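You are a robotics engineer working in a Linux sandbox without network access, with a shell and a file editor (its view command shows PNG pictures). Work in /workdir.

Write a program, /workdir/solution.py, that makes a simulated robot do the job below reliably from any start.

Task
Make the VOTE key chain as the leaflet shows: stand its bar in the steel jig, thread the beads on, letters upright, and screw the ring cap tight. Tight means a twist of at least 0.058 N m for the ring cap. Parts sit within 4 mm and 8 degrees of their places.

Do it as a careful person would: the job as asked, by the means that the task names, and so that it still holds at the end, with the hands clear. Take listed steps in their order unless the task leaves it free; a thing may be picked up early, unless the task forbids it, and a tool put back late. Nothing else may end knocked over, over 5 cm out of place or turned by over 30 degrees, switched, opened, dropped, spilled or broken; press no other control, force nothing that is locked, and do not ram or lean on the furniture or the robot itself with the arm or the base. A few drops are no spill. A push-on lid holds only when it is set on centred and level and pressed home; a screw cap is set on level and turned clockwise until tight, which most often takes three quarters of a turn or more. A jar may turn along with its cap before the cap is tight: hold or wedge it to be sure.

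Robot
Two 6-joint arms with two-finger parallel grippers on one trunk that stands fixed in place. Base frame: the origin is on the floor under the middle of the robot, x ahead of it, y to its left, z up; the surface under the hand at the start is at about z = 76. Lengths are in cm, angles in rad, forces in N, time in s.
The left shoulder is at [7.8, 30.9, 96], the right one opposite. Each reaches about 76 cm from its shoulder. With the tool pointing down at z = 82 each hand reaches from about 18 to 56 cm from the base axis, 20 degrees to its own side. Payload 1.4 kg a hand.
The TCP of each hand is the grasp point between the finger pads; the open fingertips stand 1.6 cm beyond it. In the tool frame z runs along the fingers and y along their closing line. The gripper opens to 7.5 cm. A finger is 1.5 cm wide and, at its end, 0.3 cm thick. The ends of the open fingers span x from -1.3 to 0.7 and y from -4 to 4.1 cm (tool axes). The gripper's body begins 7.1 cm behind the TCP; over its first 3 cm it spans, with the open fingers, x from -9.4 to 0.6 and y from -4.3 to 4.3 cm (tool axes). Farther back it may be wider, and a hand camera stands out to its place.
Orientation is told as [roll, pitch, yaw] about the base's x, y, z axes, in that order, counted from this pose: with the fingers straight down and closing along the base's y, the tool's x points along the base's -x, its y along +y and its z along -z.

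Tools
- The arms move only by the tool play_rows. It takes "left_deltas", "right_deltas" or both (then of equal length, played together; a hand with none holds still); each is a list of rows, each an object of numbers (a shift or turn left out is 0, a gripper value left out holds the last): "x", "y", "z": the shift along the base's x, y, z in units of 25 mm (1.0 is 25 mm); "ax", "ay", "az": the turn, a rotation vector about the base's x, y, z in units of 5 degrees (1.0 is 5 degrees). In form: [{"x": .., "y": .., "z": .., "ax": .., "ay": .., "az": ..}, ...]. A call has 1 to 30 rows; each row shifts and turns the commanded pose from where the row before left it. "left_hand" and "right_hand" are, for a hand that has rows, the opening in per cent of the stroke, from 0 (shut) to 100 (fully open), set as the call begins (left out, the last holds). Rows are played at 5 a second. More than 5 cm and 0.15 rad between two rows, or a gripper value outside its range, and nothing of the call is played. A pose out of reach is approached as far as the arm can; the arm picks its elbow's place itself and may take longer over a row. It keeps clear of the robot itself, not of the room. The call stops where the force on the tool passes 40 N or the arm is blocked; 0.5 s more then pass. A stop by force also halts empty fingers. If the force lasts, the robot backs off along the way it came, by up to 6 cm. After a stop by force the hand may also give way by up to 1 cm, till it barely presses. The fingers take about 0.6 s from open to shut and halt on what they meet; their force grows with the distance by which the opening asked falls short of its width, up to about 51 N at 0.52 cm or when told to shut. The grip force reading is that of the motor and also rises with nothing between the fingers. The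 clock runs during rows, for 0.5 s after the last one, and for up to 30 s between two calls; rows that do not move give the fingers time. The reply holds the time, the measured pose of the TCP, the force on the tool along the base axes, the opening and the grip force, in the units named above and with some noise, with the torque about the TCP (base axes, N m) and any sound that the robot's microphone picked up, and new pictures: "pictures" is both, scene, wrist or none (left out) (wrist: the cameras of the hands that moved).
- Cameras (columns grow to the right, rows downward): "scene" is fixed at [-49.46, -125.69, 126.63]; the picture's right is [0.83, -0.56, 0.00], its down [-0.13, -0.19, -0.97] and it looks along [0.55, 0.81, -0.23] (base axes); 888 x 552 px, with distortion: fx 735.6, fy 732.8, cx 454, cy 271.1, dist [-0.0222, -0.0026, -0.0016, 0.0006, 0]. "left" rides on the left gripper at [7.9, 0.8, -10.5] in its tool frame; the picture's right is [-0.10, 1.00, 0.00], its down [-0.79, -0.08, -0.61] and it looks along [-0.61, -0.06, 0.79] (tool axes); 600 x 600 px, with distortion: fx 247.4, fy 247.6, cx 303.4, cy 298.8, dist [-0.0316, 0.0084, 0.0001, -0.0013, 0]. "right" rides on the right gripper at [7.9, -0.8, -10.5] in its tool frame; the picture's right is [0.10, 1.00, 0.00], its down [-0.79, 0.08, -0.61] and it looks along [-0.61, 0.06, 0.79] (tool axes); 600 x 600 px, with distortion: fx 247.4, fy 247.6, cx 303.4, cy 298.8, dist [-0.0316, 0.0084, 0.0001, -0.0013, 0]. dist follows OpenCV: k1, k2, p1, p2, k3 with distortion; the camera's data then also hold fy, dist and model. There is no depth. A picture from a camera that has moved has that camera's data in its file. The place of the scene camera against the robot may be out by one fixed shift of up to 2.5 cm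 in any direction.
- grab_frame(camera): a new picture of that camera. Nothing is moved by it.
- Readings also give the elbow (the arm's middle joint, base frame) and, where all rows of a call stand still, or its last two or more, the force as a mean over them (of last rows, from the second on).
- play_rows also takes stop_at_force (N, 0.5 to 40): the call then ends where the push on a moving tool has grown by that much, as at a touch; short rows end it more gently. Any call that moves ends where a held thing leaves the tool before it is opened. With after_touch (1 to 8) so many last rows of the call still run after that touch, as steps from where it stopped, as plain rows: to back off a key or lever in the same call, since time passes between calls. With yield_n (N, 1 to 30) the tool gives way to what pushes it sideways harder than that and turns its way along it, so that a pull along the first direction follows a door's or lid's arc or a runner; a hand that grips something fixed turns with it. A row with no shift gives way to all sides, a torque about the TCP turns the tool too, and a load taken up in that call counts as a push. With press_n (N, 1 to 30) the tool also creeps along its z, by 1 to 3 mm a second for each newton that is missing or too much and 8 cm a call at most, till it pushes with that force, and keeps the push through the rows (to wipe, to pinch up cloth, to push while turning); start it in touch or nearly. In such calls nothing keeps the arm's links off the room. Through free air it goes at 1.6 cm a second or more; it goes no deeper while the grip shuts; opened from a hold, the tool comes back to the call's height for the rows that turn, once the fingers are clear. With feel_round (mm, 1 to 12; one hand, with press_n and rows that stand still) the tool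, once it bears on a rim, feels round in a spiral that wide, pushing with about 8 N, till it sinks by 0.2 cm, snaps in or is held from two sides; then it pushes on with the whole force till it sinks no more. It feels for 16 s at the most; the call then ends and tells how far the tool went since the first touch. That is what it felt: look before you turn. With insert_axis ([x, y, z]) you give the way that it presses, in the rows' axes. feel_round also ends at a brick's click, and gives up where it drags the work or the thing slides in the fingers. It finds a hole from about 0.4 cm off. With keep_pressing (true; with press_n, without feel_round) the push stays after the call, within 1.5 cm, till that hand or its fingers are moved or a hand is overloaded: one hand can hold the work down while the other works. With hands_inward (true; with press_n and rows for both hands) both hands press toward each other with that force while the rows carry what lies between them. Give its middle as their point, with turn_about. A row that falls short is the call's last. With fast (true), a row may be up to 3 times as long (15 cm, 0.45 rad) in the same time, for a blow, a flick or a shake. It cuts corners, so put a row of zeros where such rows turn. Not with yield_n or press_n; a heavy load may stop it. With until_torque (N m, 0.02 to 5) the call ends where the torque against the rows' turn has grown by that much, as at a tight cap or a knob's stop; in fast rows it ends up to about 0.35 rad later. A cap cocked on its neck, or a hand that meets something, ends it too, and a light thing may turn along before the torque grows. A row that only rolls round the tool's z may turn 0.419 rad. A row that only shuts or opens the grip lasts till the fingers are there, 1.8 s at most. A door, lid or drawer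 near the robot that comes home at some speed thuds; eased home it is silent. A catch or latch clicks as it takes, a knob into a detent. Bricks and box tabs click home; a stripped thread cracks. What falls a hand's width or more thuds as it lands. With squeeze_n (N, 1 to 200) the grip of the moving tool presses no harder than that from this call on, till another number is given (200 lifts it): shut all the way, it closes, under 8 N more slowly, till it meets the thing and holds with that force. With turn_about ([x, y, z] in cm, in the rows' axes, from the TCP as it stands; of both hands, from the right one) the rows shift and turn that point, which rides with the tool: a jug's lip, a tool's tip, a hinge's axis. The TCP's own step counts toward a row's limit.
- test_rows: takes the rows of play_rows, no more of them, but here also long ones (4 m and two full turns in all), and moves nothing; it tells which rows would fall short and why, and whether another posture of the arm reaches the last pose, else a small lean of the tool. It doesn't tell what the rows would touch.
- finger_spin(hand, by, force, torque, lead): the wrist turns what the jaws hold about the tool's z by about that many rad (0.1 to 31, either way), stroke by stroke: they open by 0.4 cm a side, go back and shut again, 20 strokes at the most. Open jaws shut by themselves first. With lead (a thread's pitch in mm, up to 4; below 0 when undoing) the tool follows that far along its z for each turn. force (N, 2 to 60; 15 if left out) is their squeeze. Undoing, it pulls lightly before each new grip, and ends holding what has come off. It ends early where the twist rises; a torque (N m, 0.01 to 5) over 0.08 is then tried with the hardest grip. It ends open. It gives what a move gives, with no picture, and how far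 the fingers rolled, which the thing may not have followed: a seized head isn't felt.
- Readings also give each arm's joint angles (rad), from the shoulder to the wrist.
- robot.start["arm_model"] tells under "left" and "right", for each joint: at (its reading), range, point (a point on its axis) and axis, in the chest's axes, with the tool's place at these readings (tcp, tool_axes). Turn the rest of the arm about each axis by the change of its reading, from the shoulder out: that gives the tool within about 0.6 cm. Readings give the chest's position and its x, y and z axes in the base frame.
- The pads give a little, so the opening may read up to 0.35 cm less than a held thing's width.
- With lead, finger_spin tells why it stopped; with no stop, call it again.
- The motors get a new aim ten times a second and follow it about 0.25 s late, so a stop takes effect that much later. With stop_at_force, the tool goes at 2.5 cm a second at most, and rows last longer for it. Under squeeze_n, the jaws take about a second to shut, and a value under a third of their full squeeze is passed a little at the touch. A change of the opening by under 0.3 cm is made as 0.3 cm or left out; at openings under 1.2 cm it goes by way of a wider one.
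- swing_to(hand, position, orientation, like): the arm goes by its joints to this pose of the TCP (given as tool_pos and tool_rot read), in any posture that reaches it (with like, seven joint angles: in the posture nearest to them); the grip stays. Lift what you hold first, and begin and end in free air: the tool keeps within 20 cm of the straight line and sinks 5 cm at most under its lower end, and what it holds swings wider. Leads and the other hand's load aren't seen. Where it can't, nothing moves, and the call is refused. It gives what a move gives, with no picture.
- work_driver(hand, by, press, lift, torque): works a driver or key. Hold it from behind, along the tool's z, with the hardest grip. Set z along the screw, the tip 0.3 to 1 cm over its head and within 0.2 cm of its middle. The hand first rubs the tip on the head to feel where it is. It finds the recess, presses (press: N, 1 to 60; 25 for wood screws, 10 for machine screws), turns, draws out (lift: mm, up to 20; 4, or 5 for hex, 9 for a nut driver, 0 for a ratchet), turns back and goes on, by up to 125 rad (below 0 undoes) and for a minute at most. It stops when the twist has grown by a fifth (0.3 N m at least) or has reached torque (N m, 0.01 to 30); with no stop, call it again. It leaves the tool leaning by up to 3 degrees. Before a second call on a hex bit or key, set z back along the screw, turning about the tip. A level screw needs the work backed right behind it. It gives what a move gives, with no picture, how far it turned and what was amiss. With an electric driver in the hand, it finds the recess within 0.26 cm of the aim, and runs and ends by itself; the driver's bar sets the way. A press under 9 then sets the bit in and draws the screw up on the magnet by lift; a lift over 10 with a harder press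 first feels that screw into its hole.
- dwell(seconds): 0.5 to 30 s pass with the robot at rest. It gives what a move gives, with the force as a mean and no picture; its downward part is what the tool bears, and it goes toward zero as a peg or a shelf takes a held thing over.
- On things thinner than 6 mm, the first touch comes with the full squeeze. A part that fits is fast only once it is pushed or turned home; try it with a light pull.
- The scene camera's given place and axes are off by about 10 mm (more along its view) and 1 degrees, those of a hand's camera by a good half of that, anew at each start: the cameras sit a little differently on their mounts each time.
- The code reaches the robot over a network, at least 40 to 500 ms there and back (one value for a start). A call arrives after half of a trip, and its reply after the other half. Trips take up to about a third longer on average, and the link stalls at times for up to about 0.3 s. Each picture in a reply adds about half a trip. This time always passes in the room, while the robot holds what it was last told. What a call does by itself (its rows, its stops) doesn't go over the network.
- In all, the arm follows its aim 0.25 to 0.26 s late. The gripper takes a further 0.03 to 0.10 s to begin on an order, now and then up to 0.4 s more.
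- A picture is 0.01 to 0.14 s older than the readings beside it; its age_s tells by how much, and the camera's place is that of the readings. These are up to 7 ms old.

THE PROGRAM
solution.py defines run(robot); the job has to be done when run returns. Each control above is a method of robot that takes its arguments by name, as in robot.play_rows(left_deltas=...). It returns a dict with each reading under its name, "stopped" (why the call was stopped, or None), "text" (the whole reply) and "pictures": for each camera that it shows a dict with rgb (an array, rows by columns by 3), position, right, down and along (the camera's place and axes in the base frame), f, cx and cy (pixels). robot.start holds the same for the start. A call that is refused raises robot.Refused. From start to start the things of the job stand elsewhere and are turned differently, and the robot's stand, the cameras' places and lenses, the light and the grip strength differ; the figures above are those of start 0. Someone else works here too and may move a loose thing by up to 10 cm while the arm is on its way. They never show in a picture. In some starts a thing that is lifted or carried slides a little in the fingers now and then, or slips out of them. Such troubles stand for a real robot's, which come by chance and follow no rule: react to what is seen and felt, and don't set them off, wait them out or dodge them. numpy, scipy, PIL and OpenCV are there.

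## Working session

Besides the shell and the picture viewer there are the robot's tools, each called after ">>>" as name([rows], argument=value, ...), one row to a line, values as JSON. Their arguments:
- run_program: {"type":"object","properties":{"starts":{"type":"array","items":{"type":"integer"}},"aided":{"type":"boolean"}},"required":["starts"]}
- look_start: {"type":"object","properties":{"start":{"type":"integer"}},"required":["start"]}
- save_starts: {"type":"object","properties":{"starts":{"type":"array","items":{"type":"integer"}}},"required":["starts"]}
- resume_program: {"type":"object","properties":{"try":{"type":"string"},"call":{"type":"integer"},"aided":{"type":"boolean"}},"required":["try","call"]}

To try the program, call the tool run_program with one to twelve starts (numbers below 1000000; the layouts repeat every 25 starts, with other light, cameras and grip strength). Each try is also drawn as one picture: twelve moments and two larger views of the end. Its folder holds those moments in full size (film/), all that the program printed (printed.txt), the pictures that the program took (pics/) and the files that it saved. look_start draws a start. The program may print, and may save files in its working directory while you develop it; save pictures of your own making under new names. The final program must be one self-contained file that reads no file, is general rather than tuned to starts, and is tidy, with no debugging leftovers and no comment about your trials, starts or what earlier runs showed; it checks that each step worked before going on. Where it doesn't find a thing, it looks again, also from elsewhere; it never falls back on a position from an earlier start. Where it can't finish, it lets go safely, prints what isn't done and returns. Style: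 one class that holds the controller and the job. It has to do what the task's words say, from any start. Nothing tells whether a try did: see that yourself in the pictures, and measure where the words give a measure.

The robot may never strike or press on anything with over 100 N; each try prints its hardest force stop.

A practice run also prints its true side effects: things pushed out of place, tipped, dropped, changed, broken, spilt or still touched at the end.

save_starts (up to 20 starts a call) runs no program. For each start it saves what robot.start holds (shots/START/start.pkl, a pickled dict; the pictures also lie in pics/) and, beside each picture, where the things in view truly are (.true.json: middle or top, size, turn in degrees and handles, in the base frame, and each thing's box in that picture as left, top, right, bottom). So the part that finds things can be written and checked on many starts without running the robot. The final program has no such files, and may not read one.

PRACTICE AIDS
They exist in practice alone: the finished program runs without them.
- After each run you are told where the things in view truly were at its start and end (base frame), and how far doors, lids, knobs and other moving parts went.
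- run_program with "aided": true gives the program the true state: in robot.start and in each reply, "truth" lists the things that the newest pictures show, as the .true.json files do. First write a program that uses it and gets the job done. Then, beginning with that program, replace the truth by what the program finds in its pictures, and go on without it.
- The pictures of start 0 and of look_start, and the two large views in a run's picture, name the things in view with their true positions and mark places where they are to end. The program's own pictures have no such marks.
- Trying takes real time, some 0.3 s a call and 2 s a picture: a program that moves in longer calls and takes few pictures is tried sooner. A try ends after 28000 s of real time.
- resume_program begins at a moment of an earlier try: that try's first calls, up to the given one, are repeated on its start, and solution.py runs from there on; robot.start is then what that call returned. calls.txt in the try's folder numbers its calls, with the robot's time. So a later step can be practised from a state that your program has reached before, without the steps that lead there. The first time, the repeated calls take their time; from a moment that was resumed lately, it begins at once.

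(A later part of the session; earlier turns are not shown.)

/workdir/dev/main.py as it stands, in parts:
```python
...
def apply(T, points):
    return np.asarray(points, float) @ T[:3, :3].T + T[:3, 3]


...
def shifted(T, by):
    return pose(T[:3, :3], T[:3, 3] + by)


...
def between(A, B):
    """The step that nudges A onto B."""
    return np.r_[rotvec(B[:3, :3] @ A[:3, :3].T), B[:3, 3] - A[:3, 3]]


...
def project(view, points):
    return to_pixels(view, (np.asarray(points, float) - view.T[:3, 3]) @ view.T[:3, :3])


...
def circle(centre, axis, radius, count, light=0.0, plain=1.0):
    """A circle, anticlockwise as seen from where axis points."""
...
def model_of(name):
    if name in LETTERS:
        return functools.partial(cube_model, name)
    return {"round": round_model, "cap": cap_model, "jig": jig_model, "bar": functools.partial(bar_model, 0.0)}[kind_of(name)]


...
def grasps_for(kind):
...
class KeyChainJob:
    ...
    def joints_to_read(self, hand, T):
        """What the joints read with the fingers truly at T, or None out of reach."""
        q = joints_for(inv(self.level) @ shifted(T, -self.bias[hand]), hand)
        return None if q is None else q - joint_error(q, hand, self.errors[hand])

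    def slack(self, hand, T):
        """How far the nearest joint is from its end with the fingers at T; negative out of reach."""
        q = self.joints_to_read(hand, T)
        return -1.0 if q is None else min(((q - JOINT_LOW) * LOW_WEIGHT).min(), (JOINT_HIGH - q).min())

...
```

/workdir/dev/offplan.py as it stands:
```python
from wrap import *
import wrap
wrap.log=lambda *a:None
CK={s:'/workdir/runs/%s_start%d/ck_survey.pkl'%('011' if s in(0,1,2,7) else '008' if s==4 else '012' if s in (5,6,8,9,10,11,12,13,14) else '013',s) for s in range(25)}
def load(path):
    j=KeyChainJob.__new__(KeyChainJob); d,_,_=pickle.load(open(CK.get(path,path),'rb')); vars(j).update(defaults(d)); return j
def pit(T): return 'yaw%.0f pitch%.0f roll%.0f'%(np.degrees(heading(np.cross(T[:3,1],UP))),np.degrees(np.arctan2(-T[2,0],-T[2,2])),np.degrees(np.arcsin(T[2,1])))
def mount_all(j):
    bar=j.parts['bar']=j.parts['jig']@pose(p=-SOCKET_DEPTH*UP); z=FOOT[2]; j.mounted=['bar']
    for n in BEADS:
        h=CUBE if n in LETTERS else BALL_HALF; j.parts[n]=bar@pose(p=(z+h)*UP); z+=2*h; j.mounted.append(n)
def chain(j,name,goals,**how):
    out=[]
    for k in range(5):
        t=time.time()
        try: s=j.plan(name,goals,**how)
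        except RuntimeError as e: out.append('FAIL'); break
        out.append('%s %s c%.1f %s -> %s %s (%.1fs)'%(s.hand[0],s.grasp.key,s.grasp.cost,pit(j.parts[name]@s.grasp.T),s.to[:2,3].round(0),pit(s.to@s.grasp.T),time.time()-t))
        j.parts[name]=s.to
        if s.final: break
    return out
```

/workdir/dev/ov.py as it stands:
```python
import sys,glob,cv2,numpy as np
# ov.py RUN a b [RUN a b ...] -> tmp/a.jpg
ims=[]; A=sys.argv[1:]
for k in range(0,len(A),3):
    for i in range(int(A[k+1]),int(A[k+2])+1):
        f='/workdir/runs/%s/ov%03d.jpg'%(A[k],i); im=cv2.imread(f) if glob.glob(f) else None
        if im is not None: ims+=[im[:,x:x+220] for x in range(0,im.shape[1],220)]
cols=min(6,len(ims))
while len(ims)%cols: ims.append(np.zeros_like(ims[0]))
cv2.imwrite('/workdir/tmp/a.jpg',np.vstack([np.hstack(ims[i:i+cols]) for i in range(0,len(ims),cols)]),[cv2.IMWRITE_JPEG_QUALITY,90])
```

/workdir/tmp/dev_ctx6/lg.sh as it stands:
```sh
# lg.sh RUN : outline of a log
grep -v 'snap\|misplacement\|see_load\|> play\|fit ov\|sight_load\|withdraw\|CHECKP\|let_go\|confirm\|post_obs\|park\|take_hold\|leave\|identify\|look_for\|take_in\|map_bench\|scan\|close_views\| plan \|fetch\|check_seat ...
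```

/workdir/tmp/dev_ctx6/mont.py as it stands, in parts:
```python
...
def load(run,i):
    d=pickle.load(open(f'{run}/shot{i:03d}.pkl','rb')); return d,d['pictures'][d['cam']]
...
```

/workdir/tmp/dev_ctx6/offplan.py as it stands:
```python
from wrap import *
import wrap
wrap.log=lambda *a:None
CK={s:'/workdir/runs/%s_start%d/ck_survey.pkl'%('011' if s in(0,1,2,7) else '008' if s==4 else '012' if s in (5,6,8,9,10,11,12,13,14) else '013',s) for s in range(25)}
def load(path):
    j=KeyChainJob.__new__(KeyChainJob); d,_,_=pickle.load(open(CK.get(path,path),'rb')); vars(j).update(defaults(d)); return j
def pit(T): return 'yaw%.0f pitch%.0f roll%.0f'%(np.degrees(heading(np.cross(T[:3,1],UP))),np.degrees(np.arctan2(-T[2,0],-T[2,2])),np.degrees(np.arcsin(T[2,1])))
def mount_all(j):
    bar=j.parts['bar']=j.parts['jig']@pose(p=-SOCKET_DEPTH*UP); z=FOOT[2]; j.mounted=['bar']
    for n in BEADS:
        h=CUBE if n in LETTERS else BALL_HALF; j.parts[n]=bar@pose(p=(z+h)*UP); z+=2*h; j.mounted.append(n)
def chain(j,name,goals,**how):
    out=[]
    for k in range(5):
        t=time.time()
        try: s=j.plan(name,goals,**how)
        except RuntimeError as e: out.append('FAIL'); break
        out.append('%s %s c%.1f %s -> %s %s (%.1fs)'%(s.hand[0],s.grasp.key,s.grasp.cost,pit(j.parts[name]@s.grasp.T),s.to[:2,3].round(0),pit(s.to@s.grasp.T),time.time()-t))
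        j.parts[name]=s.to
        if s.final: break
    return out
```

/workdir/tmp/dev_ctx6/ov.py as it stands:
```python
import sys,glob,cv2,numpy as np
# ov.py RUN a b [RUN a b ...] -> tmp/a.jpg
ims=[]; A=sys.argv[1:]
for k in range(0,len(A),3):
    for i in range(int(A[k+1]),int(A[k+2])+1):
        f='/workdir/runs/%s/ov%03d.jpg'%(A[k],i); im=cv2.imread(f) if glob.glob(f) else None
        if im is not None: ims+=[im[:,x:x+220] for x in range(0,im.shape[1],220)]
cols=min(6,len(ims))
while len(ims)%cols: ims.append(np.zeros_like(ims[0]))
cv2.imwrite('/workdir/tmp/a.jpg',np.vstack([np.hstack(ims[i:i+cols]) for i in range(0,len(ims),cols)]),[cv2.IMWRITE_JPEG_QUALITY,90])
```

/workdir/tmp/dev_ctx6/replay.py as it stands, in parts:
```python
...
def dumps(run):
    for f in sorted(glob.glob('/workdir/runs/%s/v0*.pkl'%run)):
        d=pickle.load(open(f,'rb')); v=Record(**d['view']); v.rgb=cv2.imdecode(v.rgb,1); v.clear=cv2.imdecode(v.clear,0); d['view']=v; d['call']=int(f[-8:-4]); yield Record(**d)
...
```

```bash
cd /workdir; cat runs/020_start1/log.txt | sed 's/ c *[0-9.]*  */ /; s/  */ /g' | cut -c1-220 | tail -130
```

```text
 89 157.4 > play r 16 {'right_hand': 40.0} p [44.55 1.32 83.25] F [-2. -3.5 0.4] M [ 0.01 -0.05 -0.03] w 2.99 0.0 
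 89 157.4 confirm first round right
 90 157.4 >snap right
 90 157.4 fit ov13 round_model r s=0.66 turn 0.0 shift [0.33 1.11 0.01] rda [ 1.15 0.1 -0. ]
 90 157.4 truth first round[45.4 0.9 77.5] y-91.0 t0 err[-0.1 -0.8 0.8] dyaw30 tilt0 | bar[44.3 -6.7 83.2] y-80.0 t0 err[-0.1 -0.1 0. ] dyaw-0 tilt0
 91 158.7 > play r 2 p [44.7 1.45 82.62] F [-0.6 -0.7 1.9] M [0. 0.03 0.02] w 2.99 0.2 
 91 158.7 take_hold first round right {key=(waist,31) opening=3.00 cost=0.00}
 92 159.9 > play r 3 p [44.63 1.46 80.57] F [-2.1 -4.1 1.4] M [ 0.04 -0.04 -0.01] w 2.99 0.0 
 92 159.9 confirm first round right
 93 159.9 >snap right
 93 159.9 fit ov14 round_model r s=0.46 turn 0.0 shift [ 0.05 0.21 -0.03] rda [ 0.22 -0.02 -0. ]
 93 159.9 truth first round[45.4 0.9 77.5] y-91.0 t0 err[-0.1 -0.8 0.8] dyaw30 tilt0 | bar[44.3 -6.7 83.2] y-80.0 t0 err[-0.1 -0.1 0. ] dyaw-0 tilt0
 94 162.0 > play r 7 p [44.51 1.55 78.73] F [0. 0.8 1.7] M [-0.04 0.03 0.03] w 2.99 0.0 
 94 162.0 confirm first round right
 95 162.0 >snap right
 95 162.0 fit ov15 round_model r s=0.57 turn 0.0 shift [ 0.06 0.19 -0.01] rda [0.2 0. 0. ]
 95 162.0 truth first round[45.4 0.9 77.5] y-91.0 t0 err[-0.1 -0.8 0.8] dyaw30 tilt0 | bar[44.3 -6.7 83.2] y-80.0 t0 err[-0.1 -0.1 0. ] dyaw-0 tilt0
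 96 163.7 > play r 5 p [44.59 1.51 78.48] F [-0.4 0.3 3. ] M [-0.02 0.07 0. ] w 2.99 0.1 
 97 164.9 > play r 1 {'squeeze_n': 35.0, 'right_hand': 0.0} p [44.71 1.49 78.51] F [-1.3 -3.6 0.7] M [ 0.04 -0.07 -0.03] w 1.62 32.7 
 98 166.8 > play r 7 p [44.72 1.42 81.09] F [ 0.8 0.2 -2.8] M [ 0.05 -0.03 0.03] w 1.62 32.1 
 98 166.8 see_load right
 99 166.8 >snap right
 99 166.8 fit ov16 round_model r s=0.46 turn 0.0 shift [0.61 1.51 3.89] rda [ 1.34 4. -0. ]
 99 166.8 = see_load {hand=right}
 99 166.8 truth first round[45.4 0.9 80.2] y-87.0 t20 err[0.4 0. 3.4] dyaw26 tilt0 | bar[44.3 -6.7 83.2] y-80.0 t0 err[-0.1 -0.1 0. ] dyaw-0 tilt0
 99 166.8 = fetch (right,[[44.65 -7.66 80.15] z[-0. -0. 1.]])
 99 166.8 feed right [[44.65 -7.66 90.3 ] z[-0. -0. 1.]] [[44.65 -7.66 80.15] z[-0. -0. 1.]] {} 1.10 0.60 0.12
 100 170.6 > play r 14 p [43.9 -6.88 92.9 ] F [-0.8 0.4 2.6] M [ 0. 0.05 -0.01] w 1.62 32.1 
 100 170.6 post_observer right [44.65 -7.66 90.6 ] ([[44.05 -8.1 90.76] z[ 0.73 0.32 -0.61]],[[44.05 -8.1 92.76] z[ 0.73 0.32 -0.61]],[[44.05 -8.1 80.61] z[ 0.73 0.32 -0.61]])
 101 174.8 > play l 17 p [46.1 3.69 98.11] F [-1.5 0.6 0.4] M [ 0.02 -0.01 0.02] w 7.5 0.0 
 102 176.3 > play r 5 p [43.88 -7.05 91.48] F [-0.2 1.1 1.4] M [-0.02 0.03 -0.02] w 1.62 32.3 
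 102 176.3 sight_load right {} True
 102 176.3 see_load right
 103 176.3 >snap right
 103 176.3 fit ov17 round_model r s=0.42 turn 0.0 shift [-0.31 0.65 -0.35] rda [ 0.74 -0.29 0. ]
 103 176.3 = see_load {hand=right}
 103 176.3 truth first round[44.3 -6.8 90.9] y-46.0 t20 err[-0.6 0.6 0.6] dyaw25 tilt0 | bar[44.3 -6.7 83.2] y-80.0 t0 err[-0.1 -0.1 0. ] dyaw-0 tilt0
 103 176.3 fit ov18 stack_model([], 7.8000 r s=0.63 turn 0.0 shift [ 0.06 -0.09 0.13] rda [-0.12 0.12 -0.02]
 104 176.3 >snap left
 104 176.3 fit ov19 stack_model([], 7.8000 l s=0.75 turn 0.0 shift [ 0.81 -0.04 -0.47] rda [ 0.75 -0.57 0.04]
 104 176.3 fit ov20 round_model l s=0.58 turn 0.0 shift [2.1 1.07 1.02] rda [ 1.81 0.4 -1.77]
 104 176.3 truth first round[44.3 -6.8 90.9] y-46.0 t20 err[1.5 1.8 1.5] dyaw25 tilt0 | bar[44.3 -6.7 83.2] y-80.0 t0 err[-0.1 -0.1 0. ] dyaw-0 tilt0
 105 178.2 > play r 5 p [43.71 -7.15 91.37] F [-2.3 -0.1 1.1] M [-0.05 0.07 -0.02] w 1.62 31.9 
 105 178.2 sight_load right {} True
 105 178.2 see_load right
 106 178.2 >snap right
 106 178.2 fit ov21 round_model r s=0.37 turn 0.0 shift [ 0.05 -0.14 -0.79] rda [-0.09 -0.8 0. ]
 106 178.2 = see_load {hand=right}
 106 178.2 truth first round[44.1 -6.9 90.8] y-46.0 t20 err[1.8 1.6 0.6] dyaw25 tilt0 | bar[44.3 -6.7 83.2] y-80.0 t0 err[-0.1 -0.1 0. ] dyaw-0 tilt0
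 106 178.2 fit ov22 stack_model([], 7.8000 r s=0.63 turn 0.0 shift [-0.07 0.29 0.48] rda [ 0.26 0.49 -0.08]
 107 178.2 >snap left
 107 178.2 fit ov23 stack_model([], 7.8000 l s=0.76 turn 0.0 shift [ 0.97 0.23 -1.35] rda [ 0.74 -1.5 0.12]
 107 178.2 fit ov24 round_model l s=0.36 turn 0.0 shift [-0.17 0.03 1.43] rda [-0.06 1.39 -0.39]
 107 178.2 truth first round[44.1 -6.9 90.8] y-46.0 t20 err[1.7 1.3 1.5] dyaw25 tilt0 | bar[44.3 -6.7 83.2] y-80.0 t0 err[-0.1 -0.1 0. ] dyaw-0 tilt0
 108 181.0 > play r 10 p [44.57 -6.57 90.82] F [-1.3 -0.1 5.5] M [ 0. 0.04 -0.02] w 1.62 32.1 
 109 184.0 > play r 12 p [43.74 -7.08 91.39] F [-0.5 0.5 1.7] M [-0.03 0.07 -0.01] w 1.62 32.6 
 109 184.0 sight_load right {} True
 109 184.0 see_load right
 110 184.0 >snap right
 110 184.0 fit ov25 round_model r s=0.35 turn 0.0 shift [ 0.05 -0.14 -0.82] rda [-0.09 -0.83 -0. ]
 110 184.0 = see_load {hand=right}
 110 184.0 truth first round[44.2 -6.9 90.8] y-46.0 t20 err[1.1 1.9 0.9] dyaw25 tilt0 | bar[44.3 -6.7 83.2] y-81.0 t0 err[-0.1 -0.1 0. ] dyaw1 tilt0
 110 184.0 fit ov26 stack_model([], 7.8000 r s=0.53 turn 0.0 shift [-0.48 1.01 -0.08] rda [1.12 0. 0.01]
 111 184.0 >snap left
 111 184.0 fit ov27 stack_model([], 7.8000 l s=0.74 turn 0.0 shift [ 1.37 0.92 -3.64] rda [ 0.74 -3.92 0.33]
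 111 184.0 fit ov28 round_model l s=0.23 turn 0.0 shift [-0.34 -0.16 0.01] rda [-0.28 0.1 0.22]
 111 184.0 truth first round[44.2 -6.9 90.8] y-46.0 t20 err[1.6 0.9 1. ] dyaw25 tilt0 | bar[44.3 -6.7 83.2] y-81.0 t0 err[-0.1 -0.1 0. ] dyaw1 tilt0
 112 186.8 > play r 10 p [44.5 -6.51 90.79] F [-0.4 0. 6.3] M [0. 0.06 0. ] w 1.62 32.2 
 113 189.8 > play r 12 p [43.44 -7.04 91.48] F [1.7 1.1 0.8] M [-0.03 0.04 -0.03] w 1.62 32.4 
 113 189.8 sight_load right {} True
 113 189.8 see_load right
 114 189.8 >snap right
 114 189.8 fit ov29 round_model r s=0.37 turn 0.0 shift [ 0. -0.02 -0.35] rda [ 0.01 -0.35 0. ]
 114 189.8 = see_load {hand=right}
 114 189.8 truth first round[43.9 -7. 90.8] y-46.0 t20 err[1.6 2.3 1.5] dyaw26 tilt0 | bar[44.3 -6.7 83.2] y-81.0 t0 err[-0.1 -0.1 0. ] dyaw1 tilt0
 114 189.8 fit ov30 stack_model([], 7.8000 r s=0.55 turn 0.0 shift [-0.61 1.21 -0.36] rda [ 1.38 -0.25 0.06]
 115 189.8 >snap left
 115 189.8 fit ov31 stack_model([], 7.8000 l s=0.73 turn 0.0 shift [ 0.72 -0.21 0.06] rda [ 0.75 -0. -0.01]
 115 189.8 fit ov32 round_model l s=0.42 turn 0.0 shift [-1.96 -0.93 -0.34] rda [-1.65 0.19 1.43]
 115 189.8 truth first round[43.9 -7. 90.8] y-46.0 t20 err[0.2 0.2 1.6] dyaw26 tilt0 | bar[44.3 -6.7 83.2] y-81.0 t0 err[-0.1 -0.1 0. ] dyaw1 tilt0
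 116 191.8 > play r 6 p [43.54 -6.89 91.53] F [0.8 0.8 0. ] M [ 0. -0.01 0.01] w 1.62 33.0 
 116 191.8 sight_load right {} True
 116 191.8 see_load right
 117 191.8 >snap right
 117 191.8 fit ov33 round_model r s=0.39 turn 0.0 shift [-0.05 0.11 0.02] rda [0.12 0.03 0. ]
 117 191.8 = see_load {hand=right}
 117 191.8 truth first round[44. -6.8 90.9] y-46.0 t20 err[ 0.2 -0.2 1.1] dyaw26 tilt0 | bar[44.3 -6.7 83.2] y-81.0 t0 err[-0.1 -0.1 0. ] dyaw1 tilt0
 117 191.8 fit ov34 stack_model([], 7.8000 r s=0.53 turn 0.0 shift [ 0.23 -0.25 0.76] rda [-0.38 0.73 -0.12]
 118 191.8 >snap left
 118 191.8 fit ov35 stack_model([], 7.8000 l s=0.75 turn 0.0 shift [ 0.71 -0.57 1.12] rda [ 0.93 1.1 -0.1 ]
 118 191.8 fit ov36 round_model l s=0.57 turn 0.0 shift [0.6 0.31 0.29] rda [ 0.51 0.11 -0.51]
 118 191.8 truth first round[44. -6.8 90.9] y-46.0 t20 err[0.6 0.4 0.6] dyaw26 tilt0 | bar[44.3 -6.7 83.2] y-81.0 t0 err[-0.1 -0.1 0. ] dyaw1 tilt0
 119 194.7 > play r 10 p [44.18 -6.54 90.79] F [ 0.4 -0.1 4.3] M [ 0.02 -0.01 0.02] w 1.62 31.7 
 120 197.7 > play r 12 p [43.93 -6.81 91.53] F [-1.7 -0.6 1.3] M [0. 0.03 0.01] w 1.62 32.1 
 120 197.7 sight_load right {} True
 120 197.7 see_load right
 121 197.7 >snap right
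 121 197.7 fit ov37 round_model r s=0.33 turn 0.0 shift [ 0.04 -0.12 -0.47] rda [-0.09 -0.48 -0. ]
 121 197.7 = see_load {hand=right}
 121 197.7 truth first round[44.3 -6.6 91. ] y-46.0 t20 err[ 1.5 -1. -0.9] dyaw25 tilt0 | bar[44.3 -6.7 83.2] y-81.0 t0 err[-0.1 -0.1 0. ] dyaw1 tilt0
 121 197.7 fit ov38 stack_model([], 7.8000 r s=0.53 turn 0.0 shift [ 0.52 -1.14 -0.17] rda [-1.24 -0.26 0.03]
 122 197.7 >snap left
 122 197.7 fit ov39 stack_model([], 7.8000 l s=0.78 turn 0.0 shift [ 1.48 0.77 -3.29] rda [ 0.92 -3.56 0.3 ]
 122 197.7 fit ov40 round_model l s=0.30 turn 0.0 shift [0.28 0.19 0.64] rda [ 0.27 0.52 -0.42]
 122 197.7 truth first round[44.3 -6.6 91. ] y-46.0 t20 err[ 1.3 0.3 -0. ] dyaw25 tilt0 | bar[44.3 -6.7 83.2] y-81.0 t0 err[-0.1 -0.1 0. ] dyaw1 tilt0
 123 200.5 > play r 10 p [44.87 -6.31 90.78] F [-0.7 -0.1 6.3] M [-0.02 0.05 -0.01] w 1.62 32.7 
 124 202.5 > play r 7 p [44.03 -6.87 92.74] F [-0.3 1.6 -1.6] M [ 0.04 -0.03 0. ] w 1.62 31.7 
 124 202.5 !! RuntimeError("the first round won't go into place") @ thread>feed
 124 202.5 Traceback (most recent call last):
 File "/workdir/dev/wrap.py", line 150, in run
 try: f(robot)
 ~^^^^^^^
 File "solution.py", line 5, in run
 j=fresh(robot); j.work(); j.stand_clear()
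 ~~~~~~^^
 File "/workdir/dev/main.py", line 1838, in work
 self.thread(name)
 ~~~~~~~~~~~^^^^^^
 File "/workdir/dev/wrap.py", line 81, in g
 try: r=f(self,*a,**k)
 ~^^^^^^^^^^^^^
 File "/workdir/dev/main.py", line 1747, in thread
 watched = self.feed(hand, pose(end[:3, :3], apply(bar, mouth * UP)), end, self.bar_tip(), 1.1, 0.6, 0.12)
 File "/workdir/dev/wrap.py", line 81, in g
 try: r=f(self,*a,**k)
 ~^^^^^^^^^^^^^
 File "/workdir/dev/main.py", line 1695, in feed
 raise RuntimeError("the %s won't go into place" % name)
RuntimeError: the first round won't go into place
```

```bash
cd /workdir; python3 dev/ov.py 020_start1 13 36
```

```text
(no output)
```

View /workdir/tmp/a.jpg

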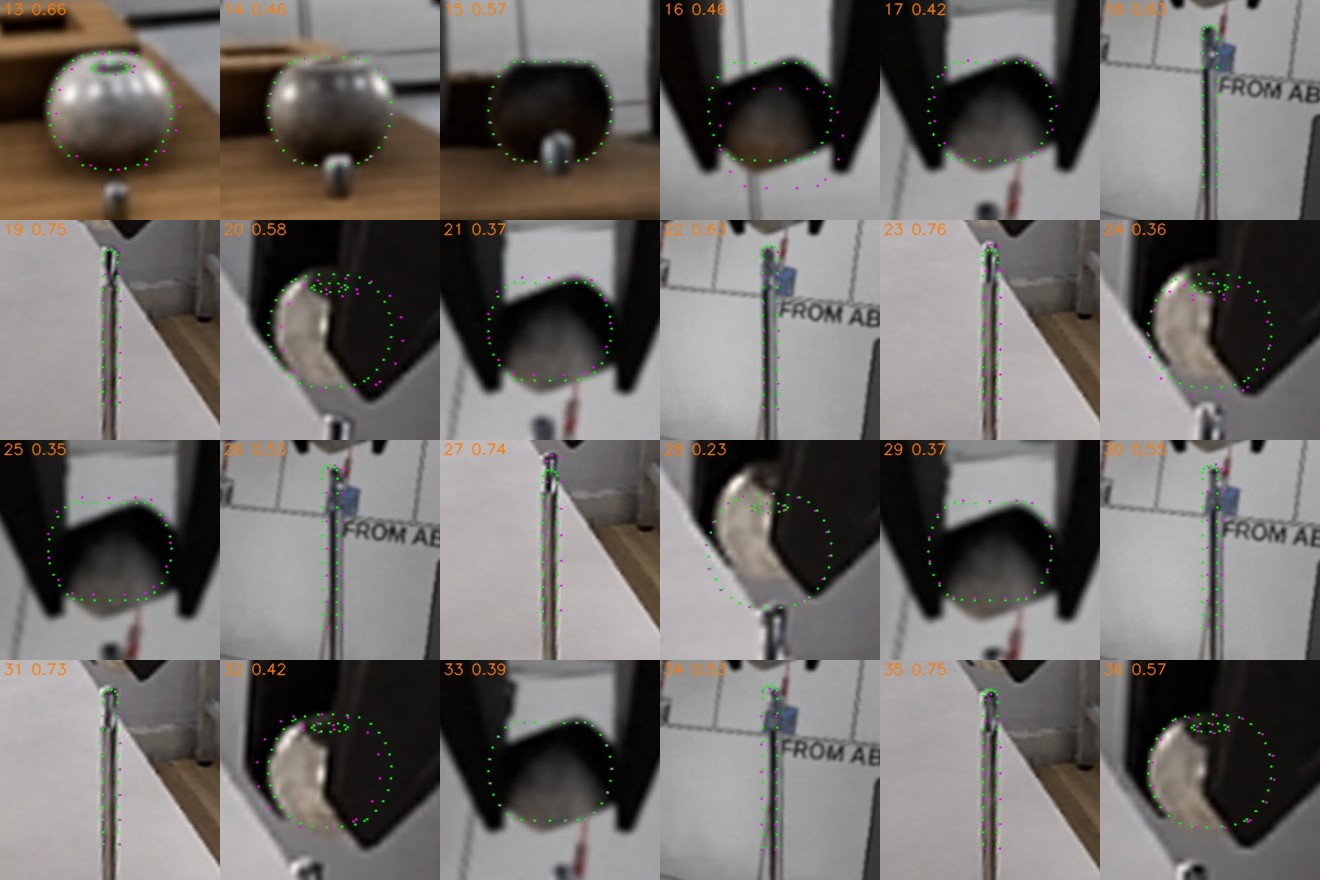

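```bash
cd /workdir; for r in 019_start1 019_start2 019_start5 019_start13 020_start1 020_start5 020_start19 020_start20; do echo $r; grep -A8 "squeeze_n" runs/$r/log.txt | grep "squeeze_n\|truth" | sed 's/ c *[0-9.]*  */ /; s/  */ /g; s/| bar.*//; s/{.*}//; s/M \[.*\]//' | cut -c1-150; done
```

```text
019_start1
 71 137.3 > play r 1  p [48.45 1.27 84.37] F [2. 1.6 0.7]  w 0.31 54.6 
 73 139.3 truth bar[48.5 1.2 85.7] y-90.0 t0 err[ 1.4 -0.3 -0.1] dyaw2 tilt2 | 
 102 194.0 > play r 1  p [44.16 1.62 78.2 ] F [0.3 0.7 2.8]  w 1.62 21.6 
 104 195.9 truth first round[45.2 0.9 80.2] y-89.0 t0 err[ 1.8 -0.2 2. ] dyaw27 tilt28 
 445 841.7 > play r 1  p [36.37 -8.68 77.57] F [-1.7 -1.1 4.4]  w 1.68 21.6 
 447 843.5 truth first round[36.9 -8.8 79.5] y-81.0 t0 err[ 3.5 -1.1 -0. ] dyaw1 tilt4 
 477 891.1 > play r 1  p [49.84 6.1 78.89] F [-2. -3.6 0.9]  w 1.67 21.9 
 479 892.8 truth E[50.4 5.4 79.9] y-21.0 t1 err[ 1.9 -1.1 4. ] dyaw-3 tilt1 
019_start2
 71 172.3 > play r 1  p [53.29 -8.93 83.42] F [-0.4 0.3 0.7]  w 0.32 23.6 
 73 174.5 truth bar[53.7 -8.7 85.9] y-90.0 t0 err[-0.1 -1.6 0.4] dyaw0 tilt2 | 
 101 245.2 > play r 1  p [53.06 -6.15 77.79] F [-1.4 -1.3 1.4]  w 1.68 22.3 
 103 247.6 truth first round[53.1 -5.3 80. ] y105.0 t0 err[0.7 0. 1.4] dyaw-17 tilt4 
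 421 1018.7 > play r 1  p [56.69 -8.71 77.14] F [-2.6 -2. 3. ]  w 1.68 20.3 
 423 1021.0 truth first round[56.9 -8.8 79.1] y-166.0 t1 err[0.1 0.7 2.1] dyaw-5 tilt2 
 616 1514.0 > play r 1  p [ 57.88 -26.67 76.84] F [ 1.8 -0.5 2.6]  w 1.62 21.3 
 618 1516.3 truth first round[ 58.3 -26.9 79.3] y-65.0 t180 err[-4.1 -1.6 3. ] dyaw-35 tilt0 
 665 1610.2 > play r 1  p [50.53 -1.74 77.75] F [ 0.3 -0.1 1.6]  w 1.66 22.2 
 667 1612.3 truth E[51. -1.3 80.1] y46.0 t0 err[-2.1 -1.7 2.2] dyaw-1 tilt3 
 693 1661.5 > play r 1  p [ 47.93 -18.26 81.44] F [-3.3 -0.1 0.7]  w 1.66 22.3 
 713 1705.6 > play r 1  p [43.82 8.72 76.68] F [1.2 1.6 0.5]  w 1.64 21.1 
 715 1707.7 truth T[44.7 9. 79.7] y108.0 t90 err[-4.9 -0.4 -0.1] dyaw0 tilt37 
019_start5
 71 136.7 > play r 1  p [48.85 -4.12 83.98] F [-0.5 0.8 0.8]  w 0.3 26.4 
 73 138.5 truth bar[48.7 -3.9 85.8] y-91.0 t0 err[0.3 0.1 1.2] dyaw-0 tilt1 | 
 101 191.3 > play r 1  p [45.01 -5.8 78.27] F [ 0.5 -0.3 2.3]  w 1.7 26.0 
 103 193.3 truth first round[45.4 -5.8 80.1] y163.0 t0 err[-0.2 0.1 1.3] dyaw25 tilt1 
 124 230.1 > play l 1  p [51.82 19.09 78.44] F [ 0.1 -0.8 0.5]  w 1.65 26.5 
 126 232.1 truth E[52. 19.8 79.6] y32.0 t0 err[ 1.4 2.3 -0.3] dyaw1 tilt1 
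 148 270.5 > play r 1  p [ 38.3 -11.05 77.46] F [-2. -1. 2.]  w 1.67 24.1 
 150 272.5 truth E[ 38.4 -11.1 79.7] y-3.0 t1 err[0.7 0.6 0.6] dyaw2 tilt2 
 177 327.0 > play r 1  p [ 44.11 -14.41 82.3 ] F [-0.6 0.3 -0.2]  w 1.65 25.6 
 195 355.0 > play r 1  p [41.5 19.44 78.52] F [-0.7 -0.6 1.7]  w 1.65 24.8 
 197 357.0 truth T[41.4 19.8 79.2] y-119.0 t0 err[1.9 0.5 1.8] dyaw-0 tilt2 
 225 399.2 > play r 1  p [38. 2.19 77.36] F [0.3 0.6 1.5]  w 1.67 25.2 
 227 401.2 truth O[38.8 1.9 79.8] y-139.0 t90 err[-0.8 -0. 0.1] dyaw-39 tilt96 
019_start13
 71 144.2 > play r 1  p [47.65 7.08 85.01] F [0.4 0.8 1. ]  w 0.3 23.2 
 73 146.1 truth bar[48.6 6.2 85.6] y-90.0 t0 err[-0.1 0.5 2.2] dyaw1 tilt0 | 
 186 400.0 > play l 1  p [46.87 24.68 78.44] F [-0.4 -0.1 1.3]  w 1.65 21.9 
 188 401.8 truth first round[46.9 24.4 80.1] y170.0 t0 err[-0.5 -2.6 0.5] dyaw-41 tilt9 
 210 460.0 > play r 1  p [37.28 -2.42 78.37] F [-5.8 0.3 8.9]  w 1.65 21.3 
 212 462.0 truth first round[38.4 -3.7 79.3] y-78.0 t0 err[ 2.5 -2.6 1.6] dyaw-23 tilt5 
 712 1442.2 > play r 1  p [38.36 3.08 78.68] F [1.3 0.1 1. ]  w 1.65 22.8 
 714 1444.2 truth E[39.5 2.2 79.5] y36.0 t0 err[-2.2 1.3 1.7] dyaw1 tilt1 
 751 1498.7 > play r 1  p [38.41 21. 78.85] F [-0.2 -0.6 1.6]  w 1.68 23.6 
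 753 1500.6 truth T[39.4 20.7 79.2] y-7.0 t0 err[ 0.4 -1.2 3. ] dyaw-1 tilt7 
020_start1
 72 123.7 > play r 1  p [48.45 1.3 84.19] F [0.8 0.1 0.4]  w 0.31 33.3 
 74 125.5 truth bar[48.6 1.3 85.7] y-90.0 t0 err[-0.2 0.7 2.4] dyaw-1 tilt0 | 
 97 164.9 > play r 1  p [44.71 1.49 78.51] F [-1.3 -3.6 0.7]  w 1.62 32.7 
 99 166.8 truth first round[45.4 0.9 80.2] y-87.0 t20 err[0.4 0. 3.4] dyaw26 tilt0 
020_start5
 72 122.1 > play r 1  p [48.91 -4.06 84.02] F [0.2 0.2 0.6]  w 0.3 31.0 
 74 124.0 truth bar[48.8 -3.9 85.8] y-90.0 t0 err[-0.1 1.3 1.9] dyaw5 tilt0 | 
 106 181.2 > play r 1  p [44.84 -5.74 78.4 ] F [1.1 1.7 2. ]  w 1.62 31.2 
 108 183.2 truth first round[45.4 -5.9 80.3] y167.0 t1 err[-2.1 -0.3 -3.4] dyaw45 tilt0 
 133 218.6 > play l 1  p [51.6 19.09 78.4 ] F [-1.8 -0.6 0.8]  w 1.65 30.6 
 135 220.4 truth E[51.9 19.9 79.5] y32.0 t0 err[-0.2 -0.2 0.9] dyaw-0 tilt0 
 158 257.8 > play r 1  p [ 38.6 -11.22 77.54] F [-2.2 -1.3 1.2]  w 1.65 31.3 
 160 259.7 truth E[ 38.7 -11.3 79.7] y-2.0 t0 err[ 1.4 -3.1 1.2] dyaw0 tilt0 
 188 301.4 > play r 1  p [41.57 19.69 78.22] F [-3.2 -4.6 0.8]  w 1.65 30.6 
 190 303.1 truth T[41.4 19.9 79.3] y-120.0 t0 err[-0.1 -0.4 1.4] dyaw-0 tilt0 
 213 339.3 > play r 1  p [38.27 2.04 77.18] F [-1.5 -2.2 2.7]  w 1.65 30.4 
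 215 341.2 truth O[39. 2.1 79.6] y-1.0 t89 err[-1.6 2.2 3.5] dyaw6 tilt90 
 238 385.7 > play r 1  p [ 40.62 -28.09 77.64] F [-1.1 0.8 0.6]  w 1.65 30.5 
 240 387.4 truth O[ 40.9 -28.6 79.5] y-92.0 t0 err[-0.7 -0.3 2.7] dyaw0 tilt179 
 266 423.5 > play r 1  p [44.56 0.3 78.62] F [2.3 1.6 2.2]  w 1.65 30.7 
 268 425.5 truth V[44.1 0.3 80.2] y159.0 t0 err[-1.3 2.2 1.4] dyaw0 tilt1 
 292 455.1 > play r 1  p [ 44.96 -15.15 87.26] F [-0.4 0.3 1.2]  w 1.67 30.6 
 312 490.9 > play r 1  p [39.38 7.04 78.02] F [-3.5 -4.2 0.8]  w 1.62 31.0 
 314 492.6 truth last round[39.8 7. 79.2] y-4.0 t1 err[ 0.5 -0.7 2.2] dyaw-32 tilt1 
020_start19
 72 159.8 > play r 1  p [43.36 -3.45 84.3 ] F [-0.4 -0.8 -0.2]  w 0.29 58.2 
 74 162.0 truth bar[43.5 -3.8 86. ] y-90.0 t0 err[0.5 0.7 0.1] dyaw-0 tilt0 | 
020_start20
 73 127.2 > play r 1  p [48.17 -7.82 85.19] F [1.5 0.5 1.9]  w 0.3 57.0 
 75 128.9 truth bar[48.5 -8.7 85.8] y-90.0 t0 err[ 1.4 -0.2 1.4] dyaw0 tilt0 | 
 100 171.6 > play r 1  p [43.67 -5.71 80.06] F [-2.5 -1.9 1.4]  w 1.6 33.3 
 102 173.6 truth first round[45.1 -6.8 80.2] y-98.0 t0 err[-0.5 0.3 -0.1] dyaw17 tilt0 
```

```bash
cd /workdir; for r in 020_start19 020_start20; do echo $r; grep -v "^ *File\|^    \|Traceback" runs/$r/log.txt | sed 's/ c *[0-9.]*  */ /; s/  */ /g; s/| bar.*//' | cut -c1-200 | tail -22; done
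```

```text
020_start19
 94 193.5 pick first round right {key=(waist,31) opening=3.00 cost=0.00}
 94 193.5 park left
 95 208.8 > play l 20 p [27.86 42.01 96.31] F [2.1 1.7 1.9] M [ 0.05 0. -0.02] w 7.49 0.0 
 96 213.7 > play r 19 {'right_hand': 40.0} p [43.53 11.36 83.56] F [-0.8 0.7 1.5] M [-0.05 0.04 0.06] w 2.99 0.1 
 96 213.7 confirm first round right
 97 213.7 >snap right
 97 213.7 fit ov21 round_model r s=0.63 turn 0.0 shift [ 0.47 -1.45 0.41] rda [-1.55 0.32 0. ]
 97 213.7 truth first round[45. 10.8 77.5] y75.0 t0 err[ 0.1 0.5 -0.1] dyaw-33 tilt0 
 98 215.4 > play r 1 p [43.66 11.24 83.12] F [0.2 0.6 1.8] M [-0.02 0.05 -0.01] w 2.99 0.0 
 98 215.4 take_hold first round right {key=(waist,31) opening=3.00 cost=0.00}
 99 217.0 > play r 3 p [43.71 11.34 81.13] F [1.1 2.3 0.5] M [-0.04 0.06 0.01] w 2.99 0.1 
 99 217.0 confirm first round right
 100 217.0 >snap right
 100 217.0 fit ov22 round_model r s=0.69 turn 0.0 shift [ 0.25 -0.65 0.47] rda [-0.72 0.43 0. ]
 100 217.0 truth first round[45. 10.8 77.5] y75.0 t0 err[ 0.1 0.5 -0.1] dyaw-33 tilt0 
 101 220.2 > play r 7 p [43.81 11.34 79.11] F [-1.7 -1.8 2.8] M [-0.07 0.07 0.01] w 2.99 0.1 
 101 220.2 confirm first round right
 102 220.2 >snap right
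 102 220.2 fit ov23 round_model r s=0.29 turn 0.0 shift [-0.14 1.08 0.94] rda [ 1.02 1.02 -0. ]
 102 220.2 !! RuntimeError('the first round is no longer where it was') @ thread>fetch>pick>take_hold>confirm
RuntimeError: the first round is no longer where it was

020_start20
 116 197.1 > play r 1 {'right_hand': 36.0} p [ 47.6 -24.07 82.14] F [-1.4 0.7 1. ] M [0.04 0.1 0. ] w 2.7 0.1 
 116 197.1 withdraw right
 117 199.4 > play r 8 p [ 45.97 -26.45 84.78] F [ 2. -0.1 -2.4] M [-0.01 -0.02 -0.05] w 2.7 0.0 
 118 199.4 >snap right
 119 199.4 >snap left
 119 199.4 check_seated first round ({hand=right},{hand=left})
 119 199.4 CHECKPOINT thread2_119 call 119
 119 199.4 TRUTH jig[ 48. -23.3 77.1] y52.0 t0 err[-0.1 -0.3 0. ] dyaw-0 tilt0 
 119 199.4 thread E
 119 199.4 fetch E list12 92.45
 119 199.4 plan E list12 92.45 set
 119 199.4 = plan {key=(right,(letters,29)) grasp={key=(letters,29) opening=2.90 cost=0.00} to=[[ 45.86 -24.51 81.7 ] z[0. 0. 1.]] final=True}
 119 199.4 pick E right {key=(letters,29) opening=2.90 cost=0.00}
 119 199.4 park left
 120 205.4 > play l 24 p [30.51 43.14 97.27] F [1.8 2.1 1.4] M [-0.02 -0.04 0. ] w 7.5 0.0 
 121 211.1 > play r 24 {'right_hand': 38.67} p [51.54 15.66 84.16] F [-6.8 -7.6 -0.1] M [ 0.07 -0.05 -0.06] w 3.0 0.0 
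 121 211.1 confirm E right
 122 211.1 >snap right
 122 211.1 fit ov33 cube_model('E',) r s=0.07 turn 0.0 shift [ 0.19 -0.49 -0.08] rda [-0.52 -0.12 0. ]
 122 211.1 !! RuntimeError('the E is no longer where it was') @ thread>fetch>pick>confirm
RuntimeError: the E is no longer where it was
```

```bash
cd /workdir; grep -v "^ *File\|^    \|Traceback" runs/020_start5/log.txt | sed 's/ c *[0-9.]*  */ /; s/  */ /g; s/| bar.*//' | cut -c1-200 | tail -12; python3 dev/ov.py 020_start19 21 23 020_start20 33 33 020_start5 $(ls runs/020_start5/ov*.jpg | tail -1 | sed 's/.*ov0*//; s/.jpg//') 999 2>&1 | tail -1; ls runs/020_start20/pics | tail -3;  ls runs/020_start5/pics | tail -3
```

```text
 331 513.6 = plan {key=(left,(barrel,36,4)) grasp={key=(barrel,36,4) opening=2.48 cost=0.00} to=[[ 44.18 -13.24 89.25] z[0. 0. 1.]] final=True}
 331 513.6 pick cap left {key=(barrel,36,4) opening=2.48 cost=0.00}
 331 513.6 park right
 332 518.5 > play r 11 p [ 29.71 -43.17 96.35] F [ 1.5 -1. 1.2] M [ 0. -0.02 -0.05] w 2.73 0.0 
 333 519.2 > play l 1 {'left_hand': 33.07} p [44.21 -3.99 99.76] F [1.3 0.4 1.3] M [0.03 0.02 0.06] w 2.65 0.1 
 334 523.1 > play l 16 {'left_hand': 33.07} p [39. -7.41 82.86] F [ 1.6 -0.8 0.7] M [-0.03 -0.02 -0.04] w 2.65 0.0 
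 334 523.1 confirm cap left
 335 523.1 >snap left
 335 523.1 fit ov121 cap_model l s=0.04 turn 0.0 shift [ 0.43 1.18 -0.02] rda [1.25 0.1 0.03]
 335 523.1 !! RuntimeError('the cap is no longer where it was') @ set_cap>fetch>pick>confirm
RuntimeError: the cap is no longer where it was

140_left.png
144_right.json
144_right.png
369_left.png
373_left.json
373_left.png
```

View /workdir/tmp/a.jpg

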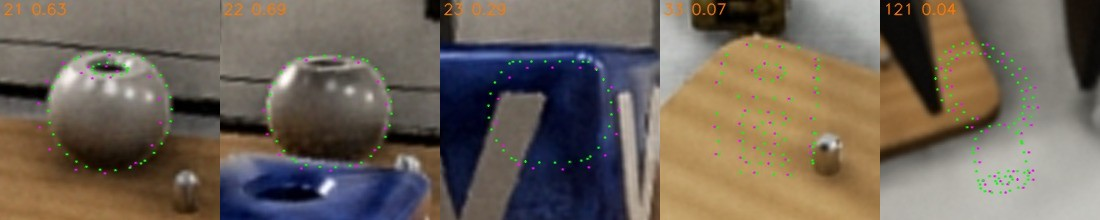

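```bash
cd /workdir; grep "ERR" runs/020_start*/log.txt | cut -c1-250; python3 - <<'EOF'
import cv2,numpy as np
a=cv2.imread('runs/020_start20/pics/144_right.png')[::-1,::-1]
import glob
f=sorted(glob.glob('runs/020_start20/film/*')); print(f[-3:])
b=cv2.imread(f[-1]); b=cv2.resize(b,(int(b.shape[1]*600/b.shape[0]),600))
cv2.imwrite('tmp/a.jpg',np.hstack([a,b]))
EOF
```

```text
runs/020_start1/log.txt:  64   94.2 c 35.1  ERR mm jig [0 0 0] bar [0 0 0] first round [0 0 1] last round [0 0 1] cap [-1  0  1] V [0 0 1] T [0 0 1] O [0 0 1] E [1 0 1]
runs/020_start19/log.txt:  64  128.2 c 30.1  ERR mm jig [ 0 -1  0] bar [ 0  0 -1] first round [0 1 0] cap [0 1 0] last round [0 0 0] V [0 0 0] T [0 1 1] O [0 0 1] E [0 0 0]
runs/020_start20/log.txt:  64   98.5 c 34.0  ERR mm jig [0 0 0] bar [ 0  0 -1] first round [0 0 0] last round [0 0 0] E [0 0 0] O [0 0 1] V [0 0 0] cap [0 0 1] T [0 0 0]
runs/020_start5/log.txt:  64   92.5 c 34.9  ERR mm jig [0 0 0] bar [0 0 0] first round [0 0 1] last round [0 0 1] cap [0 0 0] O [0 0 2] E [0 0 0] T [ 0 -1  1] V [0 0 1]
['runs/020_start20/film/09_174s.png', 'runs/020_start20/film/10_196s.png', 'runs/020_start20/film/11_211s.png']
```

View /workdir/tmp/a.jpg

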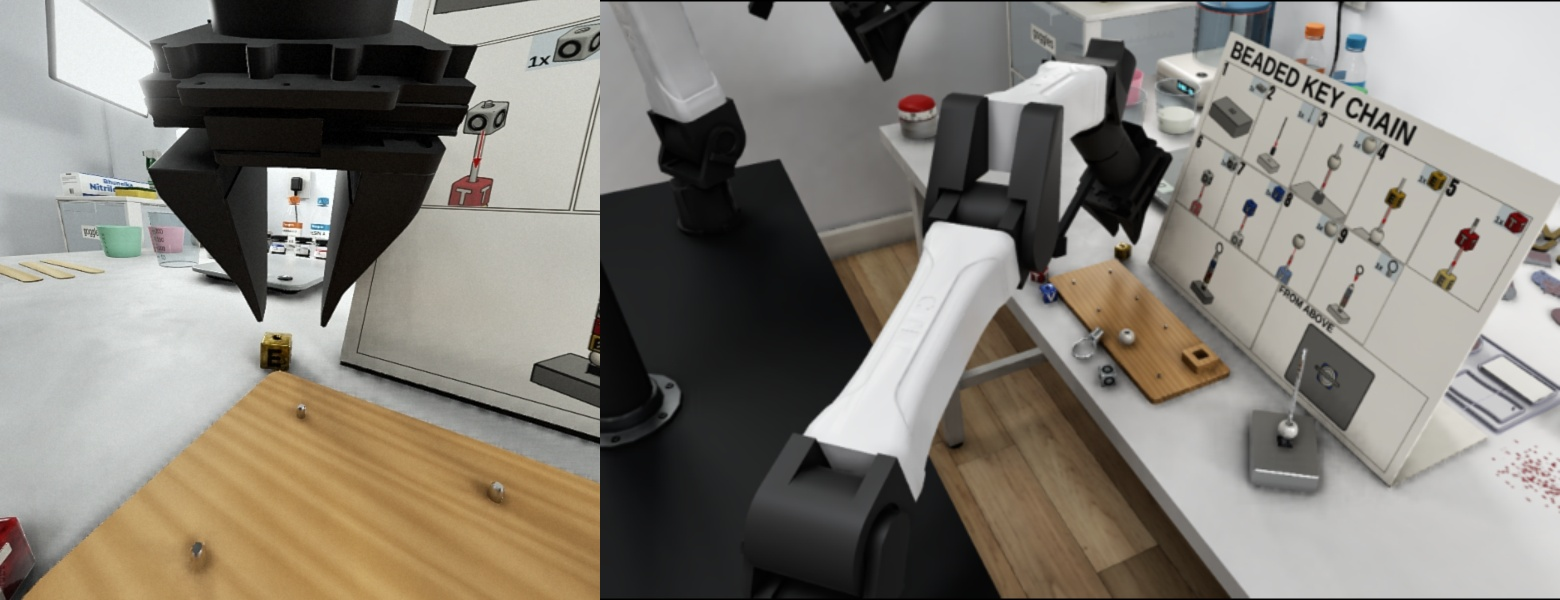

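```bash
cd /workdir; cat > /tmp/t3.py <<'EOF'
from replay import *
run='020_start20'
j=load(glob.glob('/workdir/runs/%s/ck_thread2_119.pkl'%run)[0])
d=[d for d in dumps(run) if d.call==122][0]; v=d.view
print('q',v.q,'errors',np.degrees(j.errors['right'][:6]),j.errors['right'][6:], 'level',between(np.eye(4),j.level)*K6)
print('tool',d.tools['right'][:3,3],'E',d.parts['E'][:3,3],pit(d.tools['right']))
goal=shifted(d.parts['E']@[o for o in grasps_for('cube') if o.key==('letters',29)][0].T,4.5*UP)
for o in grasps_for('cube'):
    if o.key==('letters',29) and not o.cost:
        g=shifted(d.parts['E']@o.T,4.5*UP); print(g[:3,3],j.slack('right',g),j.joints_to_read('right',g))
print(project(v,d.parts['E'][:3,3]), 599-np.array([276,351]))
im=v.rgb.copy()
for m,T in ((board_model,j.board),(model_of('E'),d.parts['E']),(leaflet_model,j.leaflet)):
    for p in project(v,apply(T,m(apply(inv(T),v.T[:3,3]))[:,:3])): cv2.circle(im,tuple(np.int32(p)),1,(0,255,0),-1)
for p in project(v,apply(j.board,np.array(PEGS)+0.2*UP)): cv2.circle(im,tuple(np.int32(p)),3,(255,0,0),-1)
cv2.imwrite('/workdir/tmp/a.jpg',cv2.resize(im[::-1,::-1,::-1],None,fx=1.5,fy=1.5))
EOF
./py /tmp/t3.py; tail -5 runs/020_start20/calls.txt | cut -c1-600
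```

```text
q [ 0.83  1.23  0.58  0.63 -0.26  0.35] errors [-2.18  0.32  0.45  4.41  1.02  0.25] [-0.    0.01  0.   -0.56 -0.17  0.99] level [ 0.06 -1.19  0.    1.6   0.09 -0.62]
tool [51.43 12.64 82.54] E [51.45 13.07 76.85] yaw21 pitch38 roll0
[50.87 12.84 82.32] 0.0625367338721938 [ 0.84  1.22  0.6   0.63 -0.26  0.35]
[51.67 12.49 82.32] -1.0 None
[52.02 13.29 82.32] -1.0 None
[51.22 13.64 82.32] -1.0 None
[317.27 204.52] [323 248]
118 199.4 s grab_frame
119 199.6 s grab_frame
120 205.4 s play_rows
121 211.1 s play_rows
122 211.1 s grab_frame
```

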